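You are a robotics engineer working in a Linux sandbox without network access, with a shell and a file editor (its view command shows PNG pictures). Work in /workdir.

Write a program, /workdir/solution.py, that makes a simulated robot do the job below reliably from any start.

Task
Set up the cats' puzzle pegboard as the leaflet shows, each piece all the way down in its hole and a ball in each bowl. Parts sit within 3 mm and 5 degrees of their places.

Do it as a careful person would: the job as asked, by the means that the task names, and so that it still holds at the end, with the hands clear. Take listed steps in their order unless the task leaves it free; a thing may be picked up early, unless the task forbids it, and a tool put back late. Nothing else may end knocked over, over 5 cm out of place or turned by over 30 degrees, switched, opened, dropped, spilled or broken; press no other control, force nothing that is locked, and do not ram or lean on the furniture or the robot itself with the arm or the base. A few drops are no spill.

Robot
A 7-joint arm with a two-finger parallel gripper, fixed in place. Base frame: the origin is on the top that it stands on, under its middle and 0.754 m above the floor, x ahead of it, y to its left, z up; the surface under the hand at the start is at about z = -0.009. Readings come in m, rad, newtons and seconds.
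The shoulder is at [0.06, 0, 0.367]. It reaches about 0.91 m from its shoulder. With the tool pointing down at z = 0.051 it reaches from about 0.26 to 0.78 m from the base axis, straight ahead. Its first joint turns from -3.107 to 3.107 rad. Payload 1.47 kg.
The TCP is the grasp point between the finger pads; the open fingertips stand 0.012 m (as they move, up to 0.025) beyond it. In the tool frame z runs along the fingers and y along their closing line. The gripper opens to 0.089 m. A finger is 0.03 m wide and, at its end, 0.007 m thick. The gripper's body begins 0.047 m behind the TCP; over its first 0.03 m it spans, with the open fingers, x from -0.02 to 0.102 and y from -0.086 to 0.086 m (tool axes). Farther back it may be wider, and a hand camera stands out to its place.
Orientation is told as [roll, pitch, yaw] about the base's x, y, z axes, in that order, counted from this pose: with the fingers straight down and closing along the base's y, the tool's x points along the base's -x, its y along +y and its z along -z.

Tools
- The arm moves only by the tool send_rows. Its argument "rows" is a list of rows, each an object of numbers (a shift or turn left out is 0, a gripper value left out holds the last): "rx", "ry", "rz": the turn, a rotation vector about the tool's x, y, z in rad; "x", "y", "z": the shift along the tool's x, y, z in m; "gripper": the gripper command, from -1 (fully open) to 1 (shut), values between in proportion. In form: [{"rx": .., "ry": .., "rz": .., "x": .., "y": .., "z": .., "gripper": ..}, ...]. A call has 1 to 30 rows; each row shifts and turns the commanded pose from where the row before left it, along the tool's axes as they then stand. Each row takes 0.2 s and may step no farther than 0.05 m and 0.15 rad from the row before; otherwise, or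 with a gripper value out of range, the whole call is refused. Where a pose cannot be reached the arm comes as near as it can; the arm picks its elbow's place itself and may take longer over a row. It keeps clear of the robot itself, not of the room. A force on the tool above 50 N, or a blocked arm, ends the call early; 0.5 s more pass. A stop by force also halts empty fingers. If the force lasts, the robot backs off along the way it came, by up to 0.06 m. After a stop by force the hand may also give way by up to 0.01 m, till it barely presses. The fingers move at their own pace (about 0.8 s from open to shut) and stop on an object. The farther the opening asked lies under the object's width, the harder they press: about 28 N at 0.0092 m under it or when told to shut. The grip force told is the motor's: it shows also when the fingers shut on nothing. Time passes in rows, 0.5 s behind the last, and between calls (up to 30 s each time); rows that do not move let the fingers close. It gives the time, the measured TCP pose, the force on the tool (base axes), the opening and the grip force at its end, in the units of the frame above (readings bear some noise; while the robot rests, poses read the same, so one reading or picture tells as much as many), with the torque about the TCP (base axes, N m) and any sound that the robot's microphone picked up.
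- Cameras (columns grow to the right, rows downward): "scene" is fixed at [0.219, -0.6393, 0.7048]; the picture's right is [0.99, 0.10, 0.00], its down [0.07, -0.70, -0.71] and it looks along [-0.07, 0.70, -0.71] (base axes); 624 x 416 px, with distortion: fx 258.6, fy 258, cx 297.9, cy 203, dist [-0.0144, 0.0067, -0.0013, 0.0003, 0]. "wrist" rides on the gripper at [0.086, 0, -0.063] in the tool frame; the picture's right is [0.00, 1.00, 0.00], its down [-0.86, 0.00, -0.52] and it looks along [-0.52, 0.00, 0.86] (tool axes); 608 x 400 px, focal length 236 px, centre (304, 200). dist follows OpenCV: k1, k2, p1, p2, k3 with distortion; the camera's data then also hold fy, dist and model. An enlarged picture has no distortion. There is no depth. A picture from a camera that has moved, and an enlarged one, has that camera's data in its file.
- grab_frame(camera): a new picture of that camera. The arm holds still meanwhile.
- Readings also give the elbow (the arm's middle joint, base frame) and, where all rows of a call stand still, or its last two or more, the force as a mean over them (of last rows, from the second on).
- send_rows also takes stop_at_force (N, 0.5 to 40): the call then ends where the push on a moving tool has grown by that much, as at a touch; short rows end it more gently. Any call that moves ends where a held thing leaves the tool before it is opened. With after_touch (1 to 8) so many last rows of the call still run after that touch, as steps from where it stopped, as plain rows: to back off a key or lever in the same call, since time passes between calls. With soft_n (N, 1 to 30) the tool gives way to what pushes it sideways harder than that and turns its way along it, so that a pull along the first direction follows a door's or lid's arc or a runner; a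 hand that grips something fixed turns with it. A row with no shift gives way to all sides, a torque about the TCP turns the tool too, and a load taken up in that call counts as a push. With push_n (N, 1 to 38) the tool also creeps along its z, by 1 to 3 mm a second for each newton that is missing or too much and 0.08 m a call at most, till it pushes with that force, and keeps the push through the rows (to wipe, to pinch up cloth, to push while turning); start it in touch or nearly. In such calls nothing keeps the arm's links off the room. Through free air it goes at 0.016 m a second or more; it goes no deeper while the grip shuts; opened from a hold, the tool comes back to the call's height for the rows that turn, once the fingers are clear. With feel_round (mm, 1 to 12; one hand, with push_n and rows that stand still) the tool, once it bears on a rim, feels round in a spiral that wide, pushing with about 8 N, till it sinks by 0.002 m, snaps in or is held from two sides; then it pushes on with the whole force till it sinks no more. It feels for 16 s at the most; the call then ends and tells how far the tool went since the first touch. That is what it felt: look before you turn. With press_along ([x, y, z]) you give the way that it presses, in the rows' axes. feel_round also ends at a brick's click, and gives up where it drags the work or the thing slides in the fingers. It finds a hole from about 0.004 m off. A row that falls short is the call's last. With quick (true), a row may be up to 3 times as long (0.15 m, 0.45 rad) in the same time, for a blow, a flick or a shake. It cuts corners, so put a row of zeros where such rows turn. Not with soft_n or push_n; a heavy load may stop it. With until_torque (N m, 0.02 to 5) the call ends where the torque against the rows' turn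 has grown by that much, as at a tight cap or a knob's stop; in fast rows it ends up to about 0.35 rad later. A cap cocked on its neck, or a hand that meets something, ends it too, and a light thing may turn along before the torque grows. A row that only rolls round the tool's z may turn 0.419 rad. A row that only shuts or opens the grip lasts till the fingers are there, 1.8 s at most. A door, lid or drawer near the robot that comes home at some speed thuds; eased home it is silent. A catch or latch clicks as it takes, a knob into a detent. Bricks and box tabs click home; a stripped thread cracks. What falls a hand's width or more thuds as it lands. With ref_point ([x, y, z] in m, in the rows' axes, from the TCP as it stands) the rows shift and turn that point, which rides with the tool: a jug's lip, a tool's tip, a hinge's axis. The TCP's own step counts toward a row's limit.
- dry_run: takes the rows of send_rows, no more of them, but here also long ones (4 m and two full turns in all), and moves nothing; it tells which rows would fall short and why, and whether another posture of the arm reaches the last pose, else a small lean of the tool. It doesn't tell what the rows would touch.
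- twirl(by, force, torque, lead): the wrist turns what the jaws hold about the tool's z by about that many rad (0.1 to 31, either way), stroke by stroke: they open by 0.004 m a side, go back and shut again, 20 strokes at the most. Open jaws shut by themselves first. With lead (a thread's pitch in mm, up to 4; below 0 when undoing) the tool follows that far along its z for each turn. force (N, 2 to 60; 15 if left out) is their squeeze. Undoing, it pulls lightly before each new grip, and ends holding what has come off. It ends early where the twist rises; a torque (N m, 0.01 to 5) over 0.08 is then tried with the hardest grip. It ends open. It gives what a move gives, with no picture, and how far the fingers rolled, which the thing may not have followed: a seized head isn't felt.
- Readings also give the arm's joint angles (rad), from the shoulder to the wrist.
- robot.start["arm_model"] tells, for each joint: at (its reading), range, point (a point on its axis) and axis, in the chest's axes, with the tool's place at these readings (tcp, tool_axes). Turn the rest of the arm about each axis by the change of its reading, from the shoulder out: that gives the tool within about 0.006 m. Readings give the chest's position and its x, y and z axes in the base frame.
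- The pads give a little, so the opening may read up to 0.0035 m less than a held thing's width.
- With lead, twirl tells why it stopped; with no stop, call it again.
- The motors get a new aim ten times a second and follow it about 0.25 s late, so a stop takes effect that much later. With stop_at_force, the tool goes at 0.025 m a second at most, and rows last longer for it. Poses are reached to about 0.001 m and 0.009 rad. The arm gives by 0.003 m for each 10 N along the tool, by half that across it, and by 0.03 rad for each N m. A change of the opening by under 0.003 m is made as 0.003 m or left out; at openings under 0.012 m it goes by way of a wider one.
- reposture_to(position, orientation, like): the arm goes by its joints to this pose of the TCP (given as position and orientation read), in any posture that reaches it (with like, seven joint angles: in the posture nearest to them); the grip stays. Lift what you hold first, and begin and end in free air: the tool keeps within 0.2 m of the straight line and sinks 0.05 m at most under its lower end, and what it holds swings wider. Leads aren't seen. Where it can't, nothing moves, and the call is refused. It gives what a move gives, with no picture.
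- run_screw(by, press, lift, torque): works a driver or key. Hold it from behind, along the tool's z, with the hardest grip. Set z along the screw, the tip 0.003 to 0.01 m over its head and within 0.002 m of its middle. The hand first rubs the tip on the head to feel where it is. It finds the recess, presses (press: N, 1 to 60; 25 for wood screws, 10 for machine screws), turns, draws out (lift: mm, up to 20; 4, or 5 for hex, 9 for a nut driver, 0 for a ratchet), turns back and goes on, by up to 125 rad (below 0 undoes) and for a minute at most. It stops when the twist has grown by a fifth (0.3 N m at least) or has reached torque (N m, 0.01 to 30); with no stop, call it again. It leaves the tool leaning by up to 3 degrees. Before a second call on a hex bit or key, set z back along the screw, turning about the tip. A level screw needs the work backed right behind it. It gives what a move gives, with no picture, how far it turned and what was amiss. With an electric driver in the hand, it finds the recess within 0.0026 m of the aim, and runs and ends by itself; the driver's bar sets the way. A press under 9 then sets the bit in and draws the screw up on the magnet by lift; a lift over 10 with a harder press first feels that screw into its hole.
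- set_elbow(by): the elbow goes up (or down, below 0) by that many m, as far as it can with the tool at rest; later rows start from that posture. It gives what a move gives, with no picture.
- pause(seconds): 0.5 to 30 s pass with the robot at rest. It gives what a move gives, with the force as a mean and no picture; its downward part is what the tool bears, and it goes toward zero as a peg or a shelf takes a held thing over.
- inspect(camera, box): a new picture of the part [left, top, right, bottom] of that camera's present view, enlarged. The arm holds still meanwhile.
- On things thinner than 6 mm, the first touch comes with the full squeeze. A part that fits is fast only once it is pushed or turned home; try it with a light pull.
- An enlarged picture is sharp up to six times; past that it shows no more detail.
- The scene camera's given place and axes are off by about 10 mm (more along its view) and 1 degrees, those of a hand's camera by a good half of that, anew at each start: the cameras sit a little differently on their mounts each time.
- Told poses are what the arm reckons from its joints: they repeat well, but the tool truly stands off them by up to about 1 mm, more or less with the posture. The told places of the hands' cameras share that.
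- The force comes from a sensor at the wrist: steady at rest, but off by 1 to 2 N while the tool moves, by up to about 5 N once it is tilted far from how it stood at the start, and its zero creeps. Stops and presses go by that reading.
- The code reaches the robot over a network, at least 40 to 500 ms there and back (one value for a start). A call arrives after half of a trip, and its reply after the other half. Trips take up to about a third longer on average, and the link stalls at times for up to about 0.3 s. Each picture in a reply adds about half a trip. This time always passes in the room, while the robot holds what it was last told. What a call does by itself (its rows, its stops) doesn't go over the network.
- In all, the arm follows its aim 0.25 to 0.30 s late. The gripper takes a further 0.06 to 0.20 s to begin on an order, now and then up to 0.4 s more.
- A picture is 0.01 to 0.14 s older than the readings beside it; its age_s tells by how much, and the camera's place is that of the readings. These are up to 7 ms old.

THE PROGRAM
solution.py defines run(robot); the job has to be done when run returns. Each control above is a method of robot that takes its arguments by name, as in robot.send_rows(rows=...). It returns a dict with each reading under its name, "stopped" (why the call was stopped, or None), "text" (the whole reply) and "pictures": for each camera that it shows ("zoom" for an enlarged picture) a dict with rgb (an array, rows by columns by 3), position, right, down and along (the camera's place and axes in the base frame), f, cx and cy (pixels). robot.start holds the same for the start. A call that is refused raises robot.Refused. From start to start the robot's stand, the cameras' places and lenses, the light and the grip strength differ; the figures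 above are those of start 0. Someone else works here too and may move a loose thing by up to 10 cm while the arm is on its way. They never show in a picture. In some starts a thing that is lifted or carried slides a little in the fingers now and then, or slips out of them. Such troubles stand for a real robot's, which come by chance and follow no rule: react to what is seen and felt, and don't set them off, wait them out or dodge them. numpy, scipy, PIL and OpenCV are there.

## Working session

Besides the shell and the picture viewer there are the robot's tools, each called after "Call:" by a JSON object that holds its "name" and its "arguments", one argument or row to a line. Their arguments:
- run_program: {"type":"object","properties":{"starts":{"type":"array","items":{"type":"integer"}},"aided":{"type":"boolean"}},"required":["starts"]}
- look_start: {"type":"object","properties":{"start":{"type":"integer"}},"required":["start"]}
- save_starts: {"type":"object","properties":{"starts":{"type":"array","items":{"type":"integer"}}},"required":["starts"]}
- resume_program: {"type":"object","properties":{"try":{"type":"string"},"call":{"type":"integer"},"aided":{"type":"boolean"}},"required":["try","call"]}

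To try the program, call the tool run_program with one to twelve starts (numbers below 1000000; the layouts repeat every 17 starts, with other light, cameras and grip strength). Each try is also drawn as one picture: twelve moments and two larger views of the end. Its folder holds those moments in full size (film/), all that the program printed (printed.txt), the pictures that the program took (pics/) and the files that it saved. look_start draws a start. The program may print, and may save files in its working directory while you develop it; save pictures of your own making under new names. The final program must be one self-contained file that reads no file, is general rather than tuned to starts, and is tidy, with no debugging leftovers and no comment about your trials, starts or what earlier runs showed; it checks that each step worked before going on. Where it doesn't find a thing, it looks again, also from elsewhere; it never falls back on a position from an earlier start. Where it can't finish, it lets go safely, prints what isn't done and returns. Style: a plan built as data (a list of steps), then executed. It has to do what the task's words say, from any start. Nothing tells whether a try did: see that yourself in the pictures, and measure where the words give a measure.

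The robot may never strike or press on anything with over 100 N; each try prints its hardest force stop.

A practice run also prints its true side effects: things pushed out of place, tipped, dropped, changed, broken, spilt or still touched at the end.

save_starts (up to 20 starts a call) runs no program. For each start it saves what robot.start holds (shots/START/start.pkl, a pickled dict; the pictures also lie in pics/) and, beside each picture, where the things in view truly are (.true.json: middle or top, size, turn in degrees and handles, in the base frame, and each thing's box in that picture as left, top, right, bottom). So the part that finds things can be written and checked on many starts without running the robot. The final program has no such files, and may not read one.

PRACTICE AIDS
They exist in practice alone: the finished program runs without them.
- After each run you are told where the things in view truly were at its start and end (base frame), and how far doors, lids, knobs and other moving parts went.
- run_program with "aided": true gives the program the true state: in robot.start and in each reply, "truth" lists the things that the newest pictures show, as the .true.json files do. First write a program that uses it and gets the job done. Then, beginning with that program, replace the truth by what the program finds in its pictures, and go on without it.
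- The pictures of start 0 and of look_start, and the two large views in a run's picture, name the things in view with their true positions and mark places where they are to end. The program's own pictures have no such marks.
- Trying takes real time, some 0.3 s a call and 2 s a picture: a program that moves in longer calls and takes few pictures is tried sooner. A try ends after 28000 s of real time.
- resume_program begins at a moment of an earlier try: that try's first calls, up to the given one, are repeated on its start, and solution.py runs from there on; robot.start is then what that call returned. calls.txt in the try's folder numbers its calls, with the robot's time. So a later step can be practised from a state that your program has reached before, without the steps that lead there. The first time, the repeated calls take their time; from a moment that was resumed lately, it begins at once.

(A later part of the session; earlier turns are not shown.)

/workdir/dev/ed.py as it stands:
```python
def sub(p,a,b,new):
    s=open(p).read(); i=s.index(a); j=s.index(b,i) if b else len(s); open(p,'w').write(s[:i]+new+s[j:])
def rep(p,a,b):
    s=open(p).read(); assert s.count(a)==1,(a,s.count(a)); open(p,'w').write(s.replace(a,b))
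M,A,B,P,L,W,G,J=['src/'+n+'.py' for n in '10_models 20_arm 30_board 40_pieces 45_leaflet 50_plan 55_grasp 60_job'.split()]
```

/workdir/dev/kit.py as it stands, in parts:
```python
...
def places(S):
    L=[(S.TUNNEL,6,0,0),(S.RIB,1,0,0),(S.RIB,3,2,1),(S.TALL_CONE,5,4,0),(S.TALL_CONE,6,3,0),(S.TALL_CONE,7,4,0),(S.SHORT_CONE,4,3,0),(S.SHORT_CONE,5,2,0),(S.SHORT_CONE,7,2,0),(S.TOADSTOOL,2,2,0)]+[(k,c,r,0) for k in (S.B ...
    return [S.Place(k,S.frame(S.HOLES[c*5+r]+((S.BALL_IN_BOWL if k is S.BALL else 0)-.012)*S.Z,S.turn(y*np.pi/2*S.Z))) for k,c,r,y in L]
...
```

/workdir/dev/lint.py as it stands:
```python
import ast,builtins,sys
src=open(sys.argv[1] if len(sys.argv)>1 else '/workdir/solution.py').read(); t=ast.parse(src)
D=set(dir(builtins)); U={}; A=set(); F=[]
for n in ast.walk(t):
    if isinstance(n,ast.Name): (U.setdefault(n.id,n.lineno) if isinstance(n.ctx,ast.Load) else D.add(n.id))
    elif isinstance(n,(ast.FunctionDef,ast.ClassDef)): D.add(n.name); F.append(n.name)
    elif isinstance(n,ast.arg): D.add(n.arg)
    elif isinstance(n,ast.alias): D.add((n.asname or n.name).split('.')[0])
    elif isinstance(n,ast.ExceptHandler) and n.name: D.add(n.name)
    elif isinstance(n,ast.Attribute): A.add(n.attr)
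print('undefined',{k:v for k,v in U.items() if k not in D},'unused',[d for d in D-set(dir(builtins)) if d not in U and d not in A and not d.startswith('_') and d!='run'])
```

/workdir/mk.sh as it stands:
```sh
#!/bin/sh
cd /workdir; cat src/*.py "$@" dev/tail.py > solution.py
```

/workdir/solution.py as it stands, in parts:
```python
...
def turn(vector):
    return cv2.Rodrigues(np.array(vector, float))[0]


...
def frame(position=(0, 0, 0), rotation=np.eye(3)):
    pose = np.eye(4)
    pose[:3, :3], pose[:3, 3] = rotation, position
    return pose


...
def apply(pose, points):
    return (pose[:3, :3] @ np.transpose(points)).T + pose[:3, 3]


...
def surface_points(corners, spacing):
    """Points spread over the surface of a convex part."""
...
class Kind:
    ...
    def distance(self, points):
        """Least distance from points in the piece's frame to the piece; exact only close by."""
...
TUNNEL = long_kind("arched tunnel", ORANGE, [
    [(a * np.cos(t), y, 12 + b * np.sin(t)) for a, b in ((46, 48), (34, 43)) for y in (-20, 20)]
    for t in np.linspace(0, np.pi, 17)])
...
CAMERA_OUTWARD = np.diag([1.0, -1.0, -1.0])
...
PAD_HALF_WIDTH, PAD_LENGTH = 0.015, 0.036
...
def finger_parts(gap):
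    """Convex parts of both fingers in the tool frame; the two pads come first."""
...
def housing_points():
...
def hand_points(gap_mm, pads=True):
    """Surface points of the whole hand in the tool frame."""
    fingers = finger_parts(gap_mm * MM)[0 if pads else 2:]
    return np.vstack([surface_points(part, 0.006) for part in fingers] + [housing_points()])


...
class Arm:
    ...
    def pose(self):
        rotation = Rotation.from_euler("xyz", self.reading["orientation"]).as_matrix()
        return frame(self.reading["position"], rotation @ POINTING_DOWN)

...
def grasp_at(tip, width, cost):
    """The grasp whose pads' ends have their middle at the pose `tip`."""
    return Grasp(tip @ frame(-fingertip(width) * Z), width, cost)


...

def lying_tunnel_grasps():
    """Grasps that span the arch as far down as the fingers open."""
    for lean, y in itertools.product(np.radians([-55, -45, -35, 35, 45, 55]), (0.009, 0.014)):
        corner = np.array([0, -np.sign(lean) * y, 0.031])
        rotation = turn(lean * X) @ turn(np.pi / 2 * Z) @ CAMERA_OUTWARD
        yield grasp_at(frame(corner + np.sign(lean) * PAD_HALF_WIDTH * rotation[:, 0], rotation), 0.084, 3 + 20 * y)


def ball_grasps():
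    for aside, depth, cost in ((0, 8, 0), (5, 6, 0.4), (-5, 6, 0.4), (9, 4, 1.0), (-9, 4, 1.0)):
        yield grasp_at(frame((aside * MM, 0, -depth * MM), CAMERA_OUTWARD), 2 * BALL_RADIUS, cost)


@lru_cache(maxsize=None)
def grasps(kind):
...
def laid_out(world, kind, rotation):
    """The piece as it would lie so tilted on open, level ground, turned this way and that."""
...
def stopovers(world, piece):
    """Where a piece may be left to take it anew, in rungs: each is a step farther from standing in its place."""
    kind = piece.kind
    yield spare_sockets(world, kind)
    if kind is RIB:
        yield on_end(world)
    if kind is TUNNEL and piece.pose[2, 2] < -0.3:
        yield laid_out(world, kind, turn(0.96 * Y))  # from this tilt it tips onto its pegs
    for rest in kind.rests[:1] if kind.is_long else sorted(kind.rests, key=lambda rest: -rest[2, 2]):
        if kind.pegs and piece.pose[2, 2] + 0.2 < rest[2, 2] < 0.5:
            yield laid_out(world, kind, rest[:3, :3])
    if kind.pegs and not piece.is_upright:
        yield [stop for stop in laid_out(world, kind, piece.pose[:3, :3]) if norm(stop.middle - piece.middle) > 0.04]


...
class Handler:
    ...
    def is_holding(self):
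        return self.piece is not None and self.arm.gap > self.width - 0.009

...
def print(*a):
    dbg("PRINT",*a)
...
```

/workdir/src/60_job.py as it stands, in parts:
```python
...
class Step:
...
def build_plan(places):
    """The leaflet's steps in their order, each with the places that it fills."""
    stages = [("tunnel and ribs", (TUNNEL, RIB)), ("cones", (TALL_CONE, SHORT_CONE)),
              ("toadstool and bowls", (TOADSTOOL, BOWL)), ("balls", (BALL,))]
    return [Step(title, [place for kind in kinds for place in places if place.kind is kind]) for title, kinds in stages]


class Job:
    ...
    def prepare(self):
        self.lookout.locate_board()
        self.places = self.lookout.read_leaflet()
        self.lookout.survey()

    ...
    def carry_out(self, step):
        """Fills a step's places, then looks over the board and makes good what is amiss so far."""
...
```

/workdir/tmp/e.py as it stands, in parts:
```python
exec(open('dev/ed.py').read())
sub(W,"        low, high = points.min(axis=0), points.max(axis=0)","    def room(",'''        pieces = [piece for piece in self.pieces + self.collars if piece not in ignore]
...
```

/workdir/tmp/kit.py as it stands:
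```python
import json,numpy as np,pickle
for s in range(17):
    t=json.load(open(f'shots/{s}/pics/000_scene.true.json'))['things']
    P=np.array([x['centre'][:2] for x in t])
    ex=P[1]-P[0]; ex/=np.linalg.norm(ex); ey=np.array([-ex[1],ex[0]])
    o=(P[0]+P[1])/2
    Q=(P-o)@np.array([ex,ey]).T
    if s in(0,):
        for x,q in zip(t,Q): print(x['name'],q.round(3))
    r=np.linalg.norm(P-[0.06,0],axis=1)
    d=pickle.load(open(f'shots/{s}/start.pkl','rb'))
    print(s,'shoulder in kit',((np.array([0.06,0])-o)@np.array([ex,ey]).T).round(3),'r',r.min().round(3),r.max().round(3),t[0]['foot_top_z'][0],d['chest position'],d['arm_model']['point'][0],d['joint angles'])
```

```bash
cd /workdir && cat src/20_arm.py dev/tail.py dev/simdrop.py dev/kit.py
```

```text
# ---------------------------------------------------------------- moving the arm

LADEN_PACE = 0.025, 0.11


class Setback(Exception):
    """Something did not go as planned; the message says what."""


def grip_command(gap):
    return float(np.clip(1 - 2 * gap / FULL_OPENING, -1, 1))


class Arm:
    """Moves the tool through poses and keeps track of the pose that is commanded."""

    def __init__(self, robot):
        self.robot = robot
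        self.reading = robot.start
        self.goal = self.pose

    @property
    def pose(self):
        rotation = Rotation.from_euler("xyz", self.reading["orientation"]).as_matrix()
        return frame(self.reading["position"], rotation @ POINTING_DOWN)

    @property
    def gap(self):
        return min(max(self.reading["finger_gap"], 0.0), FULL_OPENING)

    @property
    def force(self):
        return np.array(self.reading.get("mean force", self.reading["wrist_force"]))

    @property
    def is_wound_up(self):
        """Whether the shoulder's joints have drifted far against each other."""
        return abs(self.reading["joint angles"][2]) > 1.4

    def rows(self, poses, step, swing):
        """Rows that lead straight from pose to pose, each with the pose at its end."""
        rows, here = [], self.goal
        for pose in poses:
            shift, twist = pose[:3, 3] - here[:3, 3], turn_vector(here[:3, :3].T @ pose[:3, :3])
            count = int(max(norm(shift) / step, norm(twist) / swing)) + 1
            for _ in range(count):
                change = np.r_[here[:3, :3].T @ shift, twist] / count
                here = nudged(here, change)
                rows.append((dict(zip(("x", "y", "z", "rx", "ry", "rz"), change.tolist())), here))
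        return rows

    def can_follow(self, poses, gap=None):
        rows = [row for row, _ in self.rows(poses, 1.0, 1.0)]
        if len(rows) > 30:
            return self.can_follow(poses[::-2][::-1], gap)
        if gap is not None:
            rows[0]["gripper"] = grip_command(gap)
        try:
            text = self.robot.dry_run(rows=rows)["text"]
            if "fall short" in text: dbg("dry", len(rows), text)  #DBG
            return "fall short" not in text
        except self.robot.Refused as e:
            dbg("dry refused", e)  #DBG
            return False

    def follow(self, poses, step=0.04, swing=0.14, **options):
        """Goes through the poses; tells whether the last one was reached without a stop."""
        rows = self.rows(poses, step, swing)
        for first in range(0, len(rows), 30):
            batch = rows[first:first + 30]
            self.reading = self.robot.send_rows(rows=[row for row, _ in batch], **options)
            self.goal = batch[-1][1]
            distance, angle = apart(self.goal, self.pose)
            if self.reading["stopped"] or distance > 0.002 or angle > 0.02:
                self.goal = self.pose
            if self.reading["stopped"] or distance > 0.005 or angle > 0.04:
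                if "as much as" not in str(self.reading["stopped"]): dbg("short", round(distance * 1000, 1), round(angle, 3), self.reading["stopped"])  #DBG
                return False
        return True

    def settle(self, pose, point=(0, 0, 0)):
        """Trims the command until a point of the tool stands about where this pose puts it."""
        for _ in range(3):
            miss = apply(pose, point) - apply(self.pose, point)
            twist = turn_vector(pose[:3, :3] @ self.pose[:3, :3].T)
            twist *= norm(twist) > 0.011
            if norm(miss * (1, 1, 0.5)) < 0.0008 and not twist.any():
                break
            rotation = turn(0.8 * twist) @ self.goal[:3, :3]
            self.follow([frame(apply(self.goal, point) + 0.8 * miss - rotation @ point, rotation)], 0.005, stop_at_force=6)

    def feel_down(self):
        """Bears down lightly and feels round in a small spiral until the tool sinks."""
        down = self.goal[:3, :3].T @ -Z
        self.reading = self.robot.send_rows(rows=[{"x": 0.0}] * 3, push_n=8, feel_round=2, press_along=down.tolist())
        self.goal = self.pose

    def stir(self):
        """Circles a little lower down, which unlike feeling cannot run the fingers' ends into the board."""
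        lower = shifted(self.goal, -0.002 * Z)
        self.follow([shifted(lower, 0.0009 * turn(k * np.pi / 3 * Z) @ X) for k in range(12)] + [lower])

    def grip(self, gap):
        self.reading = self.robot.send_rows(rows=[{"gripper": grip_command(gap)}] + [{"x": 0.0}] * 3)

    def open_to(self, gap):
        if abs(self.gap - gap) > 0.0015:
            self.grip(gap)

    def raise_elbow(self):
        try:
            self.reading = self.robot.set_elbow(by=0.2)
        except self.robot.Refused:
            return
        self.goal = self.pose

    def unwind(self, pose):
        """Goes by the joints to a pose in free air, with the elbow up and the wrist untwisted."""
        bearing = np.arctan2(pose[1, 3], pose[0, 3] - SHOULDER[0])
        like = [float(bearing), -0.4, 0.0, 2.5, 0.0, 1.0, float(posture(pose)[2])]
        orientation = Rotation.from_matrix(pose[:3, :3] @ POINTING_DOWN).as_euler("xyz")
        try:
            self.reading = self.robot.reposture_to(position=pose[:3, 3].tolist(), orientation=orientation.tolist(), like=like)
        except self.robot.Refused as e:
            dbg("unwind refused", e)  #DBG
            return False
        arrived = apart(pose, self.pose)[0] < 0.005
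        self.goal = pose if arrived else self.pose
        return arrived




# ---- development recorder
import pickle as _pk, time as _tm, traceback as _tb
np.set_printoptions(suppress=True, linewidth=200)
_KNOWN={'time_s','position','orientation','wrist_force','wrist_torque','finger_gap','finger_force','joint angles','elbow',"joints allow a turn about the tool's z of",'chest position','chest axes','mean force'}
_LOG=[]; _REC=[]
def dbg(*a):
    _LOG.append(f"[{len(_REC)}] "+" ".join(str(x) for x in a))
LAST=[0]
def versus_truth(kind,pose):
    m=apply(pose,kind.middle); T=[t for t in _ROBOT.truth or [] if t['name']==kind.name]
    tilt=np.degrees(np.arccos(min(1,pose[2,2])))*bool(kind.pegs)
    if not T: return f"@{m.round(4)} tilt {tilt:.0f}"
    t=min(T,key=lambda t:norm(t['centre']-m))
    return f"| err {((m-t['centre'])/MM).round(1)} tilt {tilt:.0f}/{t.get('tilt')}"
_print=print
def print(*a):
    dbg("PRINT",*a)
class _Rec:
    def __init__(s,r): s._r=r; s.start=r.start; s.Refused=r.Refused; s.truth=r.start.get('truth')
    def __getattr__(s,n):
        def f(**k):
            try: r=getattr(s._r,n)(**k)
            except s.Refused as e:
                _REC.append((n,k,'refused '+str(e))); raise
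            _REC.append((n,k,r))
            if r.get('pictures'): s.truth=r.get('truth')
            if n in('send_rows','pause','reposture_to','set_elbow'):
                ex=[l[:110] for l in r['text'].split('\n') if l.split(':')[0] not in _KNOWN and 'changed by as much' not in l and 'so far' not in l]
                if ex: dbg('>>',r['time_s'],ex)
            return r
        return f
_run=run
def run(robot):
    global _ROBOT
    t=_tm.time(); c=_tm.process_time(); _ROBOT=_Rec(robot)
    try: _run(_ROBOT)
    except Exception: dbg('CRASH',_tb.format_exc()); _print('CRASH')
    dbg('real',round(_tm.time()-t),'cpu',round(_tm.process_time()-c))
    open('log.txt','w').write('\n'.join(_LOG)+'\n')
    def slim(r):
        if isinstance(r,dict) and r.get('pictures'):
            r=dict(r); r['pictures']={k:{a:(int(b.astype(np.int64).sum()) if a=='rgb' else b) for a,b in v.items()} for k,v in r['pictures'].items()}
        return r
    _pk.dump((slim(robot.start),[(n,k,slim(r)) for n,k,r in _REC]),open('rec.pkl','wb'))
    _print('\n'.join([l[:160] for l in _LOG if 'PRINT' in l][-4:]))
"""simdrop.py seed count kind-indices... : random falls, solved by the planner alone"""
import os; os.environ['OPENBLAS_NUM_THREADS']='1'
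import sys,time,itertools; sys.path[:0]=['.','dev']
import solution as S, kit, numpy as np
from simplan import first
tilt=lambda p:round(float(np.degrees(np.arccos(np.clip(p[2,2],-1,1)))))
def case(seed,ks):
    rng=np.random.default_rng(seed); n=int(rng.integers(17)); w=kit.world(S,n); P=kit.places(S)
    i=rng.choice([i for i,p in enumerate(P) if S.KINDS.index(p.kind) in ks]); loose=list(w.pieces)
    for pl in P[:i]:
        p=[p for p in loose if p.kind is pl.kind][0]; loose.remove(p); p.pose=w.board@pl.pose
    kind=P[i].kind; piece=[p for p in loose if p.kind is kind][0]; a=piece.pose[:3,3].copy(); b=(w.board@P[i].pose)[:3,3]
    while True:
        rest=kind.rests[rng.integers({0:2,1:2,2:1,3:2,4:4,5:2,6:1}[S.KINDS.index(kind)])] if kind.pegs else S.frame(.015*S.Z)
        spot=a+rng.random()*(b-a)+rng.normal(size=3)*.035; spot[2]=w.ground_under(spot)
        pose=S.frame(spot,S.turn(rng.random()*7*S.Z))@rest; pose[:2,3]+=spot[:2]-S.apply(pose,kind.middle)[:2]
        pts=S.apply(pose,kind.points)
        if w.without(piece).clearance(pts)>0 and w.height_over_ground(pts)>-.001: break
    piece.pose=pose
    return n,w,piece,P[:i]+[p for p in P[i:] if p.kind is kind]
class H:
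    def choose(s,kind,moves): return first(s.w,kind,moves,S.from_polar(0,.35,.25))[0]
if __name__=='__main__':
  for seed in eval(sys.argv[1]):
    n,w,piece,due=case(seed,list(map(int,sys.argv[2:]))); kind=piece.kind
    job=S.Job.__new__(S.Job); job.handler=job.lookout=H(); job.handler.w=job.handler.world=w; job.due=due
    out=f'{seed} L{n} {kind.name} t{tilt(piece.pose)} at {(S.apply(S.inverse(w.board),piece.middle)[:2]*1e3).round()}:'
    for place in job.unfilled(due)+due:
      for _ in range(9):
        if job.occupant(place) or 'NONE' in out: break
        t=time.time(); tr=next(filter(None,job.transfers(place)),None)
        if tr is None: out+=f' NONE({time.time()-t:.0f}s)'; break
        tr.piece.pose=tr.seat
        what='seat' if job.occupant(place) else 'aside-'+tr.piece.kind.name[:3] if tr.piece is not piece else f'stop{tilt(tr.seat)}'
        if tr.cost>1.5 or what!='seat': out+=f' {what}({tr.cost:.1f},{180-tilt(tr.pick.tool)}/{180-tilt(tr.drop.tool)},{time.time()-t:.0f}s)'
    print('FAIL' if job.unfilled(due) else 'OK  ',out,flush=True)
def kit(S):
    return [(S.RIB,.28,.1),(S.RIB,-.28,.1),(S.TUNNEL,.28,.035)]+[(S.TALL_CONE,x,-.037) for x in(.22,.28,.34)]+[(S.SHORT_CONE,x,-.1) for x in(.22,.28,.34)]+[(S.BOWL,-.228,.03),(S.BOWL,-.304,-.015),(S.BOWL,-.38,.03),(S.TOADSTOOL,-.225,-.045)]+[(S.BALL,x,-.105) for x in(-.255,-.317,-.379)]
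def leaflet(S,board): return board@S.frame((.1261,.2543,.039),S.turn(1.0675*S.X))
import json,glob,numpy as np
def board(S,n):
    T=[t for f in glob.glob(f'/workdir/shots/{n}/**/*.true.json',recursive=True) for t in (lambda j:j if isinstance(j,list) else j['things'])(json.load(open(f)))]
    T=list({str(t['centre']):t for t in T}.values()); A=[];B=[]
    for k in S.KINDS:
        m=[x+1j*y for kk,x,y in kit(S) if kk is k]; o=[t for t in T if t['name']==k.name]
        if len(m)==len(o): A.append(np.mean(m)); B.append(np.mean([t['centre'][0]+1j*t['centre'][1] for t in o]))
    z=[t['foot_top_z'][0] for t in T if 'cone' in t['name'] or 'bowl' in t['name']][0]
    A=np.array(A);B=np.array(B); a=np.angle(np.sum((B-B.mean())*np.conj(A-A.mean()))); c=B.mean()-A.mean()*np.exp(1j*a)
    return S.frame((c.real,c.imag,z+.016),S.turn(a*S.Z))
def places(S):
    L=[(S.TUNNEL,6,0,0),(S.RIB,1,0,0),(S.RIB,3,2,1),(S.TALL_CONE,5,4,0),(S.TALL_CONE,6,3,0),(S.TALL_CONE,7,4,0),(S.SHORT_CONE,4,3,0),(S.SHORT_CONE,5,2,0),(S.SHORT_CONE,7,2,0),(S.TOADSTOOL,2,2,0)]+[(k,c,r,0) for k in (S.BOWL,S.BALL) for c,r in ((0,2),(0,4),(2,4))]
    return [S.Place(k,S.frame(S.HOLES[c*5+r]+((S.BALL_IN_BOWL if k is S.BALL else 0)-.012)*S.Z,S.turn(y*np.pi/2*S.Z))) for k,c,r,y in L]
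def world(S,n):
    b=board(S,n); w=S.World(b,leaflet(S,b))
    for k,x,y in kit(S):
        p=S.Piece(k,b@S.frame((x,y,-.016 if k is not S.BALL else 0.0005))); w.pieces.append(p)
        w.collars+=[S.Piece(S.COLLAR,p.pose@S.frame(u*S.X)) for u in k.pegs]
    return w
```

```bash
cd /workdir && export OMP_NUM_THREADS=1 OPENBLAS_NUM_THREADS=1 && python - <<'E'
exec(open('dev/ed.py').read())
sub(G,'def lying_tunnel_grasps():','def ball_grasps():','''def lying_tunnel_grasps():
    """Grasps that span the arch as far down as the fingers open, and grasps on its wall at the crown or at a leg."""
    for lean, y in itertools.product(np.radians([-55, -45, -35, 35, 45, 55]), (0.009, 0.014)):
        corner = np.array([0, -np.sign(lean) * y, 0.031])
        rotation = turn(lean * X) @ turn(np.pi / 2 * Z) @ CAMERA_OUTWARD
        yield grasp_at(frame(corner + np.sign(lean) * PAD_HALF_WIDTH * rotation[:, 0], rotation), 0.084, 3 + 20 * y)
    crown, leg = frame(0.0553 * Z, turn(-np.pi / 2 * Y)), frame((0.0398, 0, 0.014), turn(-0.127 * Y))
    for wall, width, leans in ((crown, 0.0095, [90]), (leg, 0.0127, [90, 110, 125, 135, 145])):
        for lean, side, flip in itertools.product(np.radians(leans), (-1, 1), (-1, 1)):
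            rotation = turn(side * lean * X) @ turn(flip * np.pi / 2 * Z) @ CAMERA_OUTWARD
            yield grasp_at(wall @ frame((0, side * 0.004, PAD_HALF_WIDTH * (1 - np.sin(lean))), rotation), width, 3)


''')
rep(G,'''    if kind is TUNNEL and piece.pose[2, 2] < -0.3:
        yield laid_out(world, kind, turn(0.96 * Y))  # from this tilt it tips onto its pegs
''','')
rep(J,'self.arm.gap > self.width - 0.009','self.arm.gap > max(self.width - 0.009, 0.003)')
E
./mk.sh && python - <<'E'
import sys; sys.path[:0]=['.']
import solution as S, numpy as np
for g in S.lying_tunnel_grasps():
    k=S.TUNNEL; w=round(g.width/S.MM)
    d=[k.distance(S.apply(g.tool,S.surface_points(p,0.001))) for p in S.finger_parts(g.width)[:2]]
    print(g.tool[:3,2].round(2),g.tool[:3,1].round(2),w,np.round(d,4),round(k.distance(S.apply(g.tool,S.housing_points())),4),round(k.distance(S.apply(g.tool,S.hand_points(w+8))),4))
E
(python dev/simdrop.py "[2,8,12]" 0 1 & python dev/simdrop.py "[20,24,29]" 0 1; wait)
```

```text
[ 0.   -0.82 -0.57] [ 1. -0.  0.] 84 [-0.0003 -0.0003] 0.0354 0.004
[ 0.   -0.82 -0.57] [ 1. -0.  0.] 84 [-0.0003 -0.0003] 0.0395 0.004
[ 0.   -0.71 -0.71] [ 1. -0.  0.] 84 [-0.0003 -0.0003] 0.0327 0.0041
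[ 0.   -0.71 -0.71] [ 1. -0.  0.] 84 [-0.0003 -0.0003] 0.0363 0.0041
[ 0.   -0.57 -0.82] [ 1. -0.  0.] 84 [-0.0003 -0.0003] 0.0314 0.0042
[ 0.   -0.57 -0.82] [ 1. -0.  0.] 84 [-0.0003 -0.0003] 0.0338 0.0042
[ 0.    0.57 -0.82] [ 1. -0. -0.] 84 [-0.0003 -0.0003] 0.0312 0.0042
[ 0.    0.57 -0.82] [ 1. -0. -0.] 84 [-0.0003 -0.0003] 0.0338 0.0042
[ 0.    0.71 -0.71] [ 1. -0. -0.] 84 [-0.0003 -0.0003] 0.0327 0.0041
[ 0.    0.71 -0.71] [ 1. -0. -0.] 84 [-0.0003 -0.0003] 0.0363 0.0041
[ 0.    0.82 -0.57] [ 1. -0. -0.] 84 [-0.0003 -0.0003] 0.0354 0.004
[ 0.    0.82 -0.57] [ 1. -0. -0.] 84 [-0.0003 -0.0003] 0.0396 0.004
[ 0. -1. -0.] [-0. -0. -1.] 10 [ 0.0001 -0.0004] 0.0478 0.0031
[ 0. -1. -0.] [ 0. -0.  1.] 10 [-0.0004  0.0001] 0.0478 0.0031
[ 0.  1. -0.] [ 0. -0. -1.] 10 [ 0.0001 -0.0004] 0.0478 0.0031
[ 0.  1. -0.] [ 0. -0.  1.] 10 [-0.0004  0.0001] 0.0478 0.0031
[ 0. -1. -0.] [-0.99 -0.   -0.13] 13 [ 0.0002 -0.0001] 0.0479 0.0038
[ 0. -1. -0.] [ 0.99 -0.    0.13] 13 [-0.0001  0.0002] 0.0479 0.0038
[ 0.  1. -0.] [-0.99 -0.   -0.13] 13 [ 0.0002 -0.0001] 0.0479 0.0038
[ 0.  1. -0.] [ 0.99 -0.    0.13] 13 [-0.0001  0.0002] 0.0479 0.0038
[-0.04 -0.94  0.34] [-0.99  0.   -0.13] 13 [ 0.0001 -0.0001] 0.0451 0.0038
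[-0.04 -0.94  0.34] [0.99 0.   0.13] 13 [-0.0001  0.0001] 0.0443 0.0038
[-0.04  0.94  0.34] [-0.99  0.   -0.13] 13 [ 0.0001 -0.0001] 0.0446 0.0038
[-0.04  0.94  0.34] [0.99 0.   0.13] 13 [-0.0001  0.0001] 0.0449 0.0038
[-0.07 -0.82  0.57] [-0.99  0.   -0.13] 13 [ 0.0001 -0.0001] 0.0429 0.0039
[-0.07 -0.82  0.57] [0.99 0.   0.13] 13 [-0.0001  0.0001] 0.0424 0.0039
[-0.07  0.82  0.57] [-0.99  0.   -0.13] 13 [ 0.0001 -0.0001] 0.043 0.0039
[-0.07  0.82  0.57] [0.99 0.   0.13] 13 [-0.0001  0.0001] 0.0424 0.0039
[-0.09 -0.71  0.7 ] [-0.99  0.   -0.13] 13 [ 0.0001 -0.0001] 0.0422 0.0037
[-0.09 -0.71  0.7 ] [0.99 0.   0.13] 13 [-0.0001  0.0001] 0.0419 0.0037
[-0.09  0.71  0.7 ] [-0.99  0.   -0.13] 13 [ 0.0001 -0.0001] 0.0426 0.0037
[-0.09  0.71  0.7 ] [0.99 0.   0.13] 13 [-0.0001  0.0001] 0.0415 0.0037
[-0.1  -0.57  0.81] [-0.99  0.   -0.13] 13 [ 0.0001 -0.0001] 0.0417 0.0039
[-0.1  -0.57  0.81] [0.99 0.   0.13] 13 [-0.0001  0.0001] 0.0417 0.0038
[-0.1   0.57  0.81] [-0.99  0.   -0.13] 13 [ 0.0001 -0.0001] 0.0424 0.0038
[-0.1   0.57  0.81] [0.99 0.   0.13] 13 [-0.0001  0.0001] 0.0413 0.0039
FAIL 2 L14 arched tunnel t90 at [  90. -155.]: NONE(2s)
OK   20 L15 arched tunnel t90 at [240.  17.]: stop90(3.1,0/0,4s) seat(3.7,45/45,0s)
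OK   8 L12 arched tunnel t174 at [161.  20.]: stop90(3.6,45/45,3s) seat(3.8,45/45,0s)
OK   24 L6 arched tunnel t90 at [145. -62.]: stop90(3.0,0/0,1s) seat(4.0,45/45,0s)
OK   12 L10 arched tunnel t90 at [169. -22.]: stop90(3.0,0/0,1s) seat(3.5,45/45,0s)
OK   29 L15 arched tunnel t174 at [142. -40.]: stop90(3.7,45/45,2s) seat(3.8,45/45,0s)
```

```bash
cd /workdir && export OMP_NUM_THREADS=1 OPENBLAS_NUM_THREADS=1 && cat > dev/e9.py <<'E'


def run(robot):
    job = Job(robot)
    job.prepare()
    step = build_plan(job.places)[0]
    job.carry_out(Step("t", step.places[:1]))
    print("done")
E
./mk.sh dev/e9.py && python dev/lint.py
```

```text
undefined {} unused []
```

Call:
{"name": "run_program", "arguments": {
  "starts": [17,68,0,15,100,32],
  "aided": true
}}

```text
start 17: the program ran to its end; ended at 130 s after 85 calls; force stops 0; side effects: none; picture: runs/017_start17/film.png
truly, at the start (base frame, m): wavy rib middle [0.549, 0.051, 0.025], turned -132.0 degrees; wavy rib middle [0.176, -0.367, 0.025], turned -132.0 degrees; short cone middle [0.067, -0.189, 0.027], turned -132.0 degrees; short cone middle [0.027, -0.234, 0.027], turned -132.0 degrees; short cone middle [-0.013, -0.278, 0.027], turned -132.0 degrees; paw bowl middle [0.462, 0.059, 0.028], turned -132.0 degrees; paw bowl middle [0.479, 0.146, 0.028], turned -132.0 degrees; paw bowl middle [0.563, 0.173, 0.028], turned -132.0 degrees; arched tunnel middle [0.127, -0.323, 0.035], turned -132.0 degrees; tall cone middle [0.114, -0.231, 0.039], turned -132.0 degrees; tall cone middle [0.074, -0.275, 0.039], turned -132.0 degrees; tall cone middle [0.034, -0.32, 0.039], turned -132.0 degrees; toadstool peg middle [0.404, 0.107, 0.035], turned -132.0 degrees; rattle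 ball middle [0.379, 0.169, 0.021], turned -132.0 degrees; rattle ball middle [0.42, 0.215, 0.021], turned -132.0 degrees; rattle ball middle [0.461, 0.262, 0.021], turned -132.0 degrees
truly, at the end (base frame, m): wavy rib middle [0.549, 0.051, 0.025], turned -132.0 degrees; wavy rib middle [0.176, -0.367, 0.025], turned -132.0 degrees; short cone middle [0.067, -0.189, 0.027], turned -132.0 degrees; short cone middle [0.027, -0.234, 0.027], turned -132.0 degrees; short cone middle [-0.013, -0.278, 0.027], turned -132.0 degrees; paw bowl middle [0.462, 0.059, 0.028], turned -132.0 degrees; paw bowl middle [0.479, 0.146, 0.028], turned -132.0 degrees; paw bowl middle [0.563, 0.173, 0.028], turned -132.0 degrees; arched tunnel middle [0.163, -0.113, 0.04], turned 49.0 degrees; tall cone middle [0.114, -0.231, 0.039], turned -132.0 degrees; tall cone middle [0.074, -0.275, 0.039], turned -132.0 degrees; tall cone middle [0.034, -0.32, 0.039], turned -132.0 degrees; toadstool peg middle [0.404, 0.107, 0.035], turned -132.0 degrees; rattle ball middle [0.379, 0.169, 0.021], turned -132.0 degrees; rattle ball middle [0.42, 0.215, 0.021], turned -132.0 degrees; puzzle pegboard middle [0.284, -0.087, 0.013], turned -132.0 degrees
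[85] PRINT done

start 68: the program ran to its end; ended at 604 s after 347 calls; force stops 0; side effects: kit puzzle tunnel is still touched; picture: runs/017_start68/film.png
truly, at the start (base frame, m): wavy rib middle [0.549, 0.051, 0.025], turned -132.0 degrees; wavy rib middle [0.176, -0.367, 0.025], turned -132.0 degrees; short cone middle [0.067, -0.189, 0.027], turned -132.0 degrees; short cone middle [0.027, -0.234, 0.027], turned -132.0 degrees; short cone middle [-0.013, -0.278, 0.027], turned -132.0 degrees; paw bowl middle [0.462, 0.059, 0.028], turned -132.0 degrees; paw bowl middle [0.479, 0.146, 0.028], turned -132.0 degrees; paw bowl middle [0.563, 0.173, 0.028], turned -132.0 degrees; arched tunnel middle [0.127, -0.323, 0.035], turned -132.0 degrees; tall cone middle [0.114, -0.231, 0.039], turned -132.0 degrees; tall cone middle [0.074, -0.275, 0.039], turned -132.0 degrees; tall cone middle [0.034, -0.32, 0.039], turned -132.0 degrees; toadstool peg middle [0.404, 0.107, 0.035], turned -132.0 degrees; rattle ball middle [0.379, 0.169, 0.021], turned -132.0 degrees; rattle ball middle [0.42, 0.215, 0.021], turned -132.0 degrees; rattle ball middle [0.461, 0.262, 0.021], turned -132.0 degrees
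truly, at the end (base frame, m): wavy rib middle [0.55, 0.051, 0.025], turned -132.0 degrees; wavy rib middle [0.177, -0.367, 0.025], turned -132.0 degrees; short cone middle [0.068, -0.189, 0.027], turned -132.0 degrees; short cone middle [0.028, -0.233, 0.027], turned -132.0 degrees; short cone middle [-0.012, -0.278, 0.027], turned -132.0 degrees; paw bowl middle [0.463, 0.059, 0.028], turned -132.0 degrees; paw bowl middle [0.48, 0.146, 0.028], turned -132.0 degrees; paw bowl middle [0.564, 0.173, 0.028], turned -132.0 degrees; arched tunnel middle [0.117, -0.334, 0.035], turned -132.0 degrees; tall cone middle [0.115, -0.231, 0.039], turned -132.0 degrees; tall cone middle [0.075, -0.275, 0.039], turned -132.0 degrees; tall cone middle [0.035, -0.32, 0.039], turned -132.0 degrees; toadstool peg middle [0.405, 0.107, 0.035], turned -132.0 degrees; rattle ball middle [0.38, 0.169, 0.021], turned -132.0 degrees; rattle ball middle [0.421, 0.216, 0.021], turned -132.0 degrees; rattle ball middle [0.463, 0.262, 0.021], turned -132.0 degrees
CRASH

start 0: the program ran to its end; ended at 265 s after 143 calls; force stops 0; side effects: none; picture: runs/017_start0/film.png
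truly, at the start (base frame, m): wavy rib middle [0.549, 0.052, 0.019], turned -132.0 degrees; wavy rib middle [0.176, -0.367, 0.019], turned -132.0 degrees; short cone middle [0.067, -0.189, 0.021], turned -132.0 degrees; short cone middle [0.027, -0.234, 0.021], turned -132.0 degrees; short cone middle [-0.013, -0.278, 0.021], turned -132.0 degrees; paw bowl middle [0.462, 0.059, 0.022], turned -132.0 degrees; paw bowl middle [0.479, 0.146, 0.022], turned -132.0 degrees; paw bowl middle [0.563, 0.173, 0.022], turned -132.0 degrees; arched tunnel middle [0.127, -0.323, 0.029], turned -132.0 degrees; tall cone middle [0.114, -0.231, 0.033], turned -132.0 degrees; tall cone middle [0.074, -0.275, 0.033], turned -132.0 degrees; tall cone middle [0.034, -0.32, 0.033], turned -132.0 degrees; toadstool peg middle [0.404, 0.107, 0.029], turned -132.0 degrees; rattle ball middle [0.379, 0.169, 0.016], turned -132.0 degrees; rattle ball middle [0.42, 0.216, 0.016], turned -132.0 degrees; rattle ball middle [0.461, 0.262, 0.016], turned -132.0 degrees
truly, at the end (base frame, m): wavy rib middle [0.549, 0.052, 0.019], turned -132.0 degrees; wavy rib middle [0.176, -0.367, 0.019], turned -132.0 degrees; short cone middle [0.067, -0.189, 0.021], turned -132.0 degrees; short cone middle [0.027, -0.234, 0.021], turned -132.0 degrees; short cone middle [-0.013, -0.278, 0.021], turned -132.0 degrees; paw bowl middle [0.462, 0.059, 0.022], turned -132.0 degrees; paw bowl middle [0.479, 0.146, 0.022], turned -132.0 degrees; paw bowl middle [0.563, 0.173, 0.022], turned -132.0 degrees; arched tunnel middle [0.162, -0.112, 0.034], turned -132.0 degrees; tall cone middle [0.114, -0.231, 0.033], turned -132.0 degrees; tall cone middle [0.074, -0.275, 0.033], turned -132.0 degrees;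 tall cone middle [0.034, -0.32, 0.033], turned -132.0 degrees; toadstool peg middle [0.404, 0.107, 0.029], turned -132.0 degrees; rattle ball middle [0.379, 0.169, 0.016], turned -132.0 degrees; rattle ball middle [0.42, 0.216, 0.016], turned -132.0 degrees; rattle ball middle [0.461, 0.262, 0.016], turned -132.0 degrees
[49] PRINT The arched tunnel: it is not in the fingers.
[143] PRINT done

start 15: the program ran to its end; ended at 141 s after 82 calls; force stops 0; side effects: none; picture: runs/017_start15/film.png
truly, at the start (base frame, m): wavy rib middle [0.563, -0.029, 0.022], turned -140.0 degrees; wavy rib middle [0.132, -0.386, 0.022], turned -140.0 degrees; short cone middle [0.05, -0.194, 0.024], turned -140.0 degrees; short cone middle [0.004, -0.232, 0.024], turned -140.0 degrees; short cone middle [-0.042, -0.27, 0.024], turned -140.0 degrees; paw bowl middle [0.478, -0.008, 0.025], turned -140.0 degrees; paw bowl middle [0.508, 0.075, 0.025], turned -140.0 degrees; paw bowl middle [0.595, 0.089, 0.025], turned -140.0 degrees; arched tunnel middle [0.09, -0.336, 0.032], turned -140.0 degrees; tall cone middle [0.09, -0.242, 0.036], turned -140.0 degrees; tall cone middle [0.044, -0.281, 0.036], turned -140.0 degrees; tall cone middle [-0.002, -0.319, 0.036], turned -140.0 degrees; toadstool peg middle [0.428, 0.047, 0.032], turned -140.0 degrees; rattle ball middle [0.413, 0.113, 0.018], turned -140.0 degrees; rattle ball middle [0.461, 0.152, 0.018], turned -140.0 degrees; rattle ball middle [0.508, 0.192, 0.018], turned -140.0 degrees
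truly, at the end (base frame, m): wavy rib middle [0.563, -0.029, 0.022], turned -140.0 degrees; wavy rib middle [0.132, -0.386, 0.022], turned -140.0 degrees; short cone middle [0.05, -0.194, 0.024], turned -140.0 degrees; short cone middle [0.004, -0.232, 0.024], turned -140.0 degrees; short cone middle [-0.042, -0.27, 0.024], turned -140.0 degrees; paw bowl middle [0.478, -0.008, 0.025], turned -140.0 degrees; paw bowl middle [0.508, 0.075, 0.025], turned -140.0 degrees; paw bowl middle [0.595, 0.089, 0.025], turned -140.0 degrees; arched tunnel middle [0.156, -0.133, 0.036], turned 39.0 degrees; tall cone middle [0.09, -0.242, 0.036], turned -140.0 degrees; tall cone middle [0.044, -0.281, 0.036], turned -140.0 degrees; tall cone middle [-0.002, -0.319, 0.036], turned -140.0 degrees; toadstool peg middle [0.428, 0.047, 0.032], turned -140.0 degrees; rattle ball middle [0.413, 0.113, 0.018], turned -140.0 degrees; rattle ball middle [0.461, 0.152, 0.018], turned -140.0 degrees; rattle ball middle [0.508, 0.192, 0.018], turned -140.0 degrees
[82] PRINT done

start 100: the program ran to its end; ended at 174 s after 86 calls; force stops 0; side effects: none; picture: runs/017_start100/film.png
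truly, at the start (base frame, m): wavy rib middle [0.563, -0.029, 0.026], turned -140.0 degrees; wavy rib middle [0.132, -0.386, 0.026], turned -140.0 degrees; short cone middle [0.05, -0.194, 0.028], turned -140.0 degrees; short cone middle [0.004, -0.232, 0.028], turned -140.0 degrees; short cone middle [-0.042, -0.27, 0.028], turned -140.0 degrees; paw bowl middle [0.478, -0.008, 0.029], turned -140.0 degrees; paw bowl middle [0.508, 0.075, 0.029], turned -140.0 degrees; paw bowl middle [0.595, 0.089, 0.029], turned -140.0 degrees; arched tunnel middle [0.09, -0.336, 0.036], turned -140.0 degrees; tall cone middle [0.09, -0.242, 0.04], turned -140.0 degrees; tall cone middle [0.044, -0.281, 0.04], turned -140.0 degrees; tall cone middle [-0.002, -0.319, 0.04], turned -140.0 degrees; toadstool peg middle [0.428, 0.047, 0.036], turned -140.0 degrees; rattle ball middle [0.413, 0.113, 0.022], turned -140.0 degrees; rattle ball middle [0.461, 0.152, 0.022], turned -140.0 degrees; rattle ball middle [0.508, 0.192, 0.022], turned -140.0 degrees
truly, at the end (base frame, m): wavy rib middle [0.563, -0.029, 0.026], turned -140.0 degrees; wavy rib middle [0.132, -0.386, 0.026], turned -140.0 degrees; short cone middle [0.05, -0.194, 0.028], turned -140.0 degrees; short cone middle [0.004, -0.232, 0.028], turned -140.0 degrees; short cone middle [-0.042, -0.271, 0.028], turned -140.0 degrees; paw bowl middle [0.478, -0.008, 0.029], turned -140.0 degrees; paw bowl middle [0.508, 0.075, 0.029], turned -140.0 degrees; paw bowl middle [0.595, 0.089, 0.029], turned -140.0 degrees; arched tunnel middle [0.156, -0.133, 0.041], turned 40.0 degrees; tall cone middle [0.09, -0.243, 0.04], turned -140.0 degrees; tall cone middle [0.044, -0.281, 0.04], turned -140.0 degrees; tall cone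 middle [-0.002, -0.319, 0.04], turned -140.0 degrees; toadstool peg middle [0.428, 0.047, 0.036], turned -140.0 degrees; rattle ball middle [0.413, 0.113, 0.022], turned -140.0 degrees; rattle ball middle [0.461, 0.152, 0.022], turned -140.0 degrees; rattle ball middle [0.508, 0.192, 0.022], turned -140.0 degrees
[86] PRINT done

start 32: the program ran to its end; ended at 131 s after 84 calls; force stops 0; side effects: none; picture: runs/017_start32/film.png
truly, at the start (base frame, m): wavy rib middle [0.563, -0.029, 0.023], turned -140.0 degrees; wavy rib middle [0.132, -0.386, 0.023], turned -140.0 degrees; short cone middle [0.05, -0.194, 0.025], turned -140.0 degrees; short cone middle [0.004, -0.232, 0.025], turned -140.0 degrees; short cone middle [-0.042, -0.27, 0.025], turned -140.0 degrees; paw bowl middle [0.478, -0.008, 0.026], turned -140.0 degrees; paw bowl middle [0.508, 0.075, 0.026], turned -140.0 degrees; paw bowl middle [0.595, 0.089, 0.026], turned -140.0 degrees; arched tunnel middle [0.09, -0.336, 0.033], turned -140.0 degrees; tall cone middle [0.09, -0.242, 0.037], turned -140.0 degrees; tall cone middle [0.044, -0.281, 0.037], turned -140.0 degrees; tall cone middle [-0.002, -0.319, 0.037], turned -140.0 degrees; toadstool peg middle [0.428, 0.047, 0.033], turned -140.0 degrees; rattle ball middle [0.413, 0.113, 0.02], turned -140.0 degrees; rattle ball middle [0.461, 0.152, 0.02], turned -140.0 degrees; rattle ball middle [0.508, 0.192, 0.02], turned -140.0 degrees
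truly, at the end (base frame, m): wavy rib middle [0.563, -0.029, 0.023], turned -140.0 degrees; wavy rib middle [0.132, -0.386, 0.023], turned -140.0 degrees; short cone middle [0.05, -0.194, 0.025], turned -140.0 degrees; short cone middle [0.004, -0.232, 0.025], turned -140.0 degrees; short cone middle [-0.042, -0.271, 0.025], turned -140.0 degrees; paw bowl middle [0.478, -0.008, 0.026], turned -140.0 degrees; paw bowl middle [0.508, 0.075, 0.026], turned -140.0 degrees; paw bowl middle [0.595, 0.089, 0.026], turned -140.0 degrees; arched tunnel middle [0.156, -0.133, 0.038], turned 40.0 degrees; tall cone middle [0.09, -0.243, 0.037], turned -140.0 degrees; tall cone middle [0.044, -0.281, 0.037], turned -140.0 degrees; tall cone middle [-0.002, -0.319, 0.037], turned -140.0 degrees; toadstool peg middle [0.428, 0.047, 0.033], turned -140.0 degrees; rattle ball middle [0.413, 0.113, 0.02], turned -140.0 degrees; rattle ball middle [0.461, 0.152, 0.02], turned -140.0 degrees; rattle ball middle [0.508, 0.192, 0.02], turned -140.0 degrees
[84] PRINT done
```

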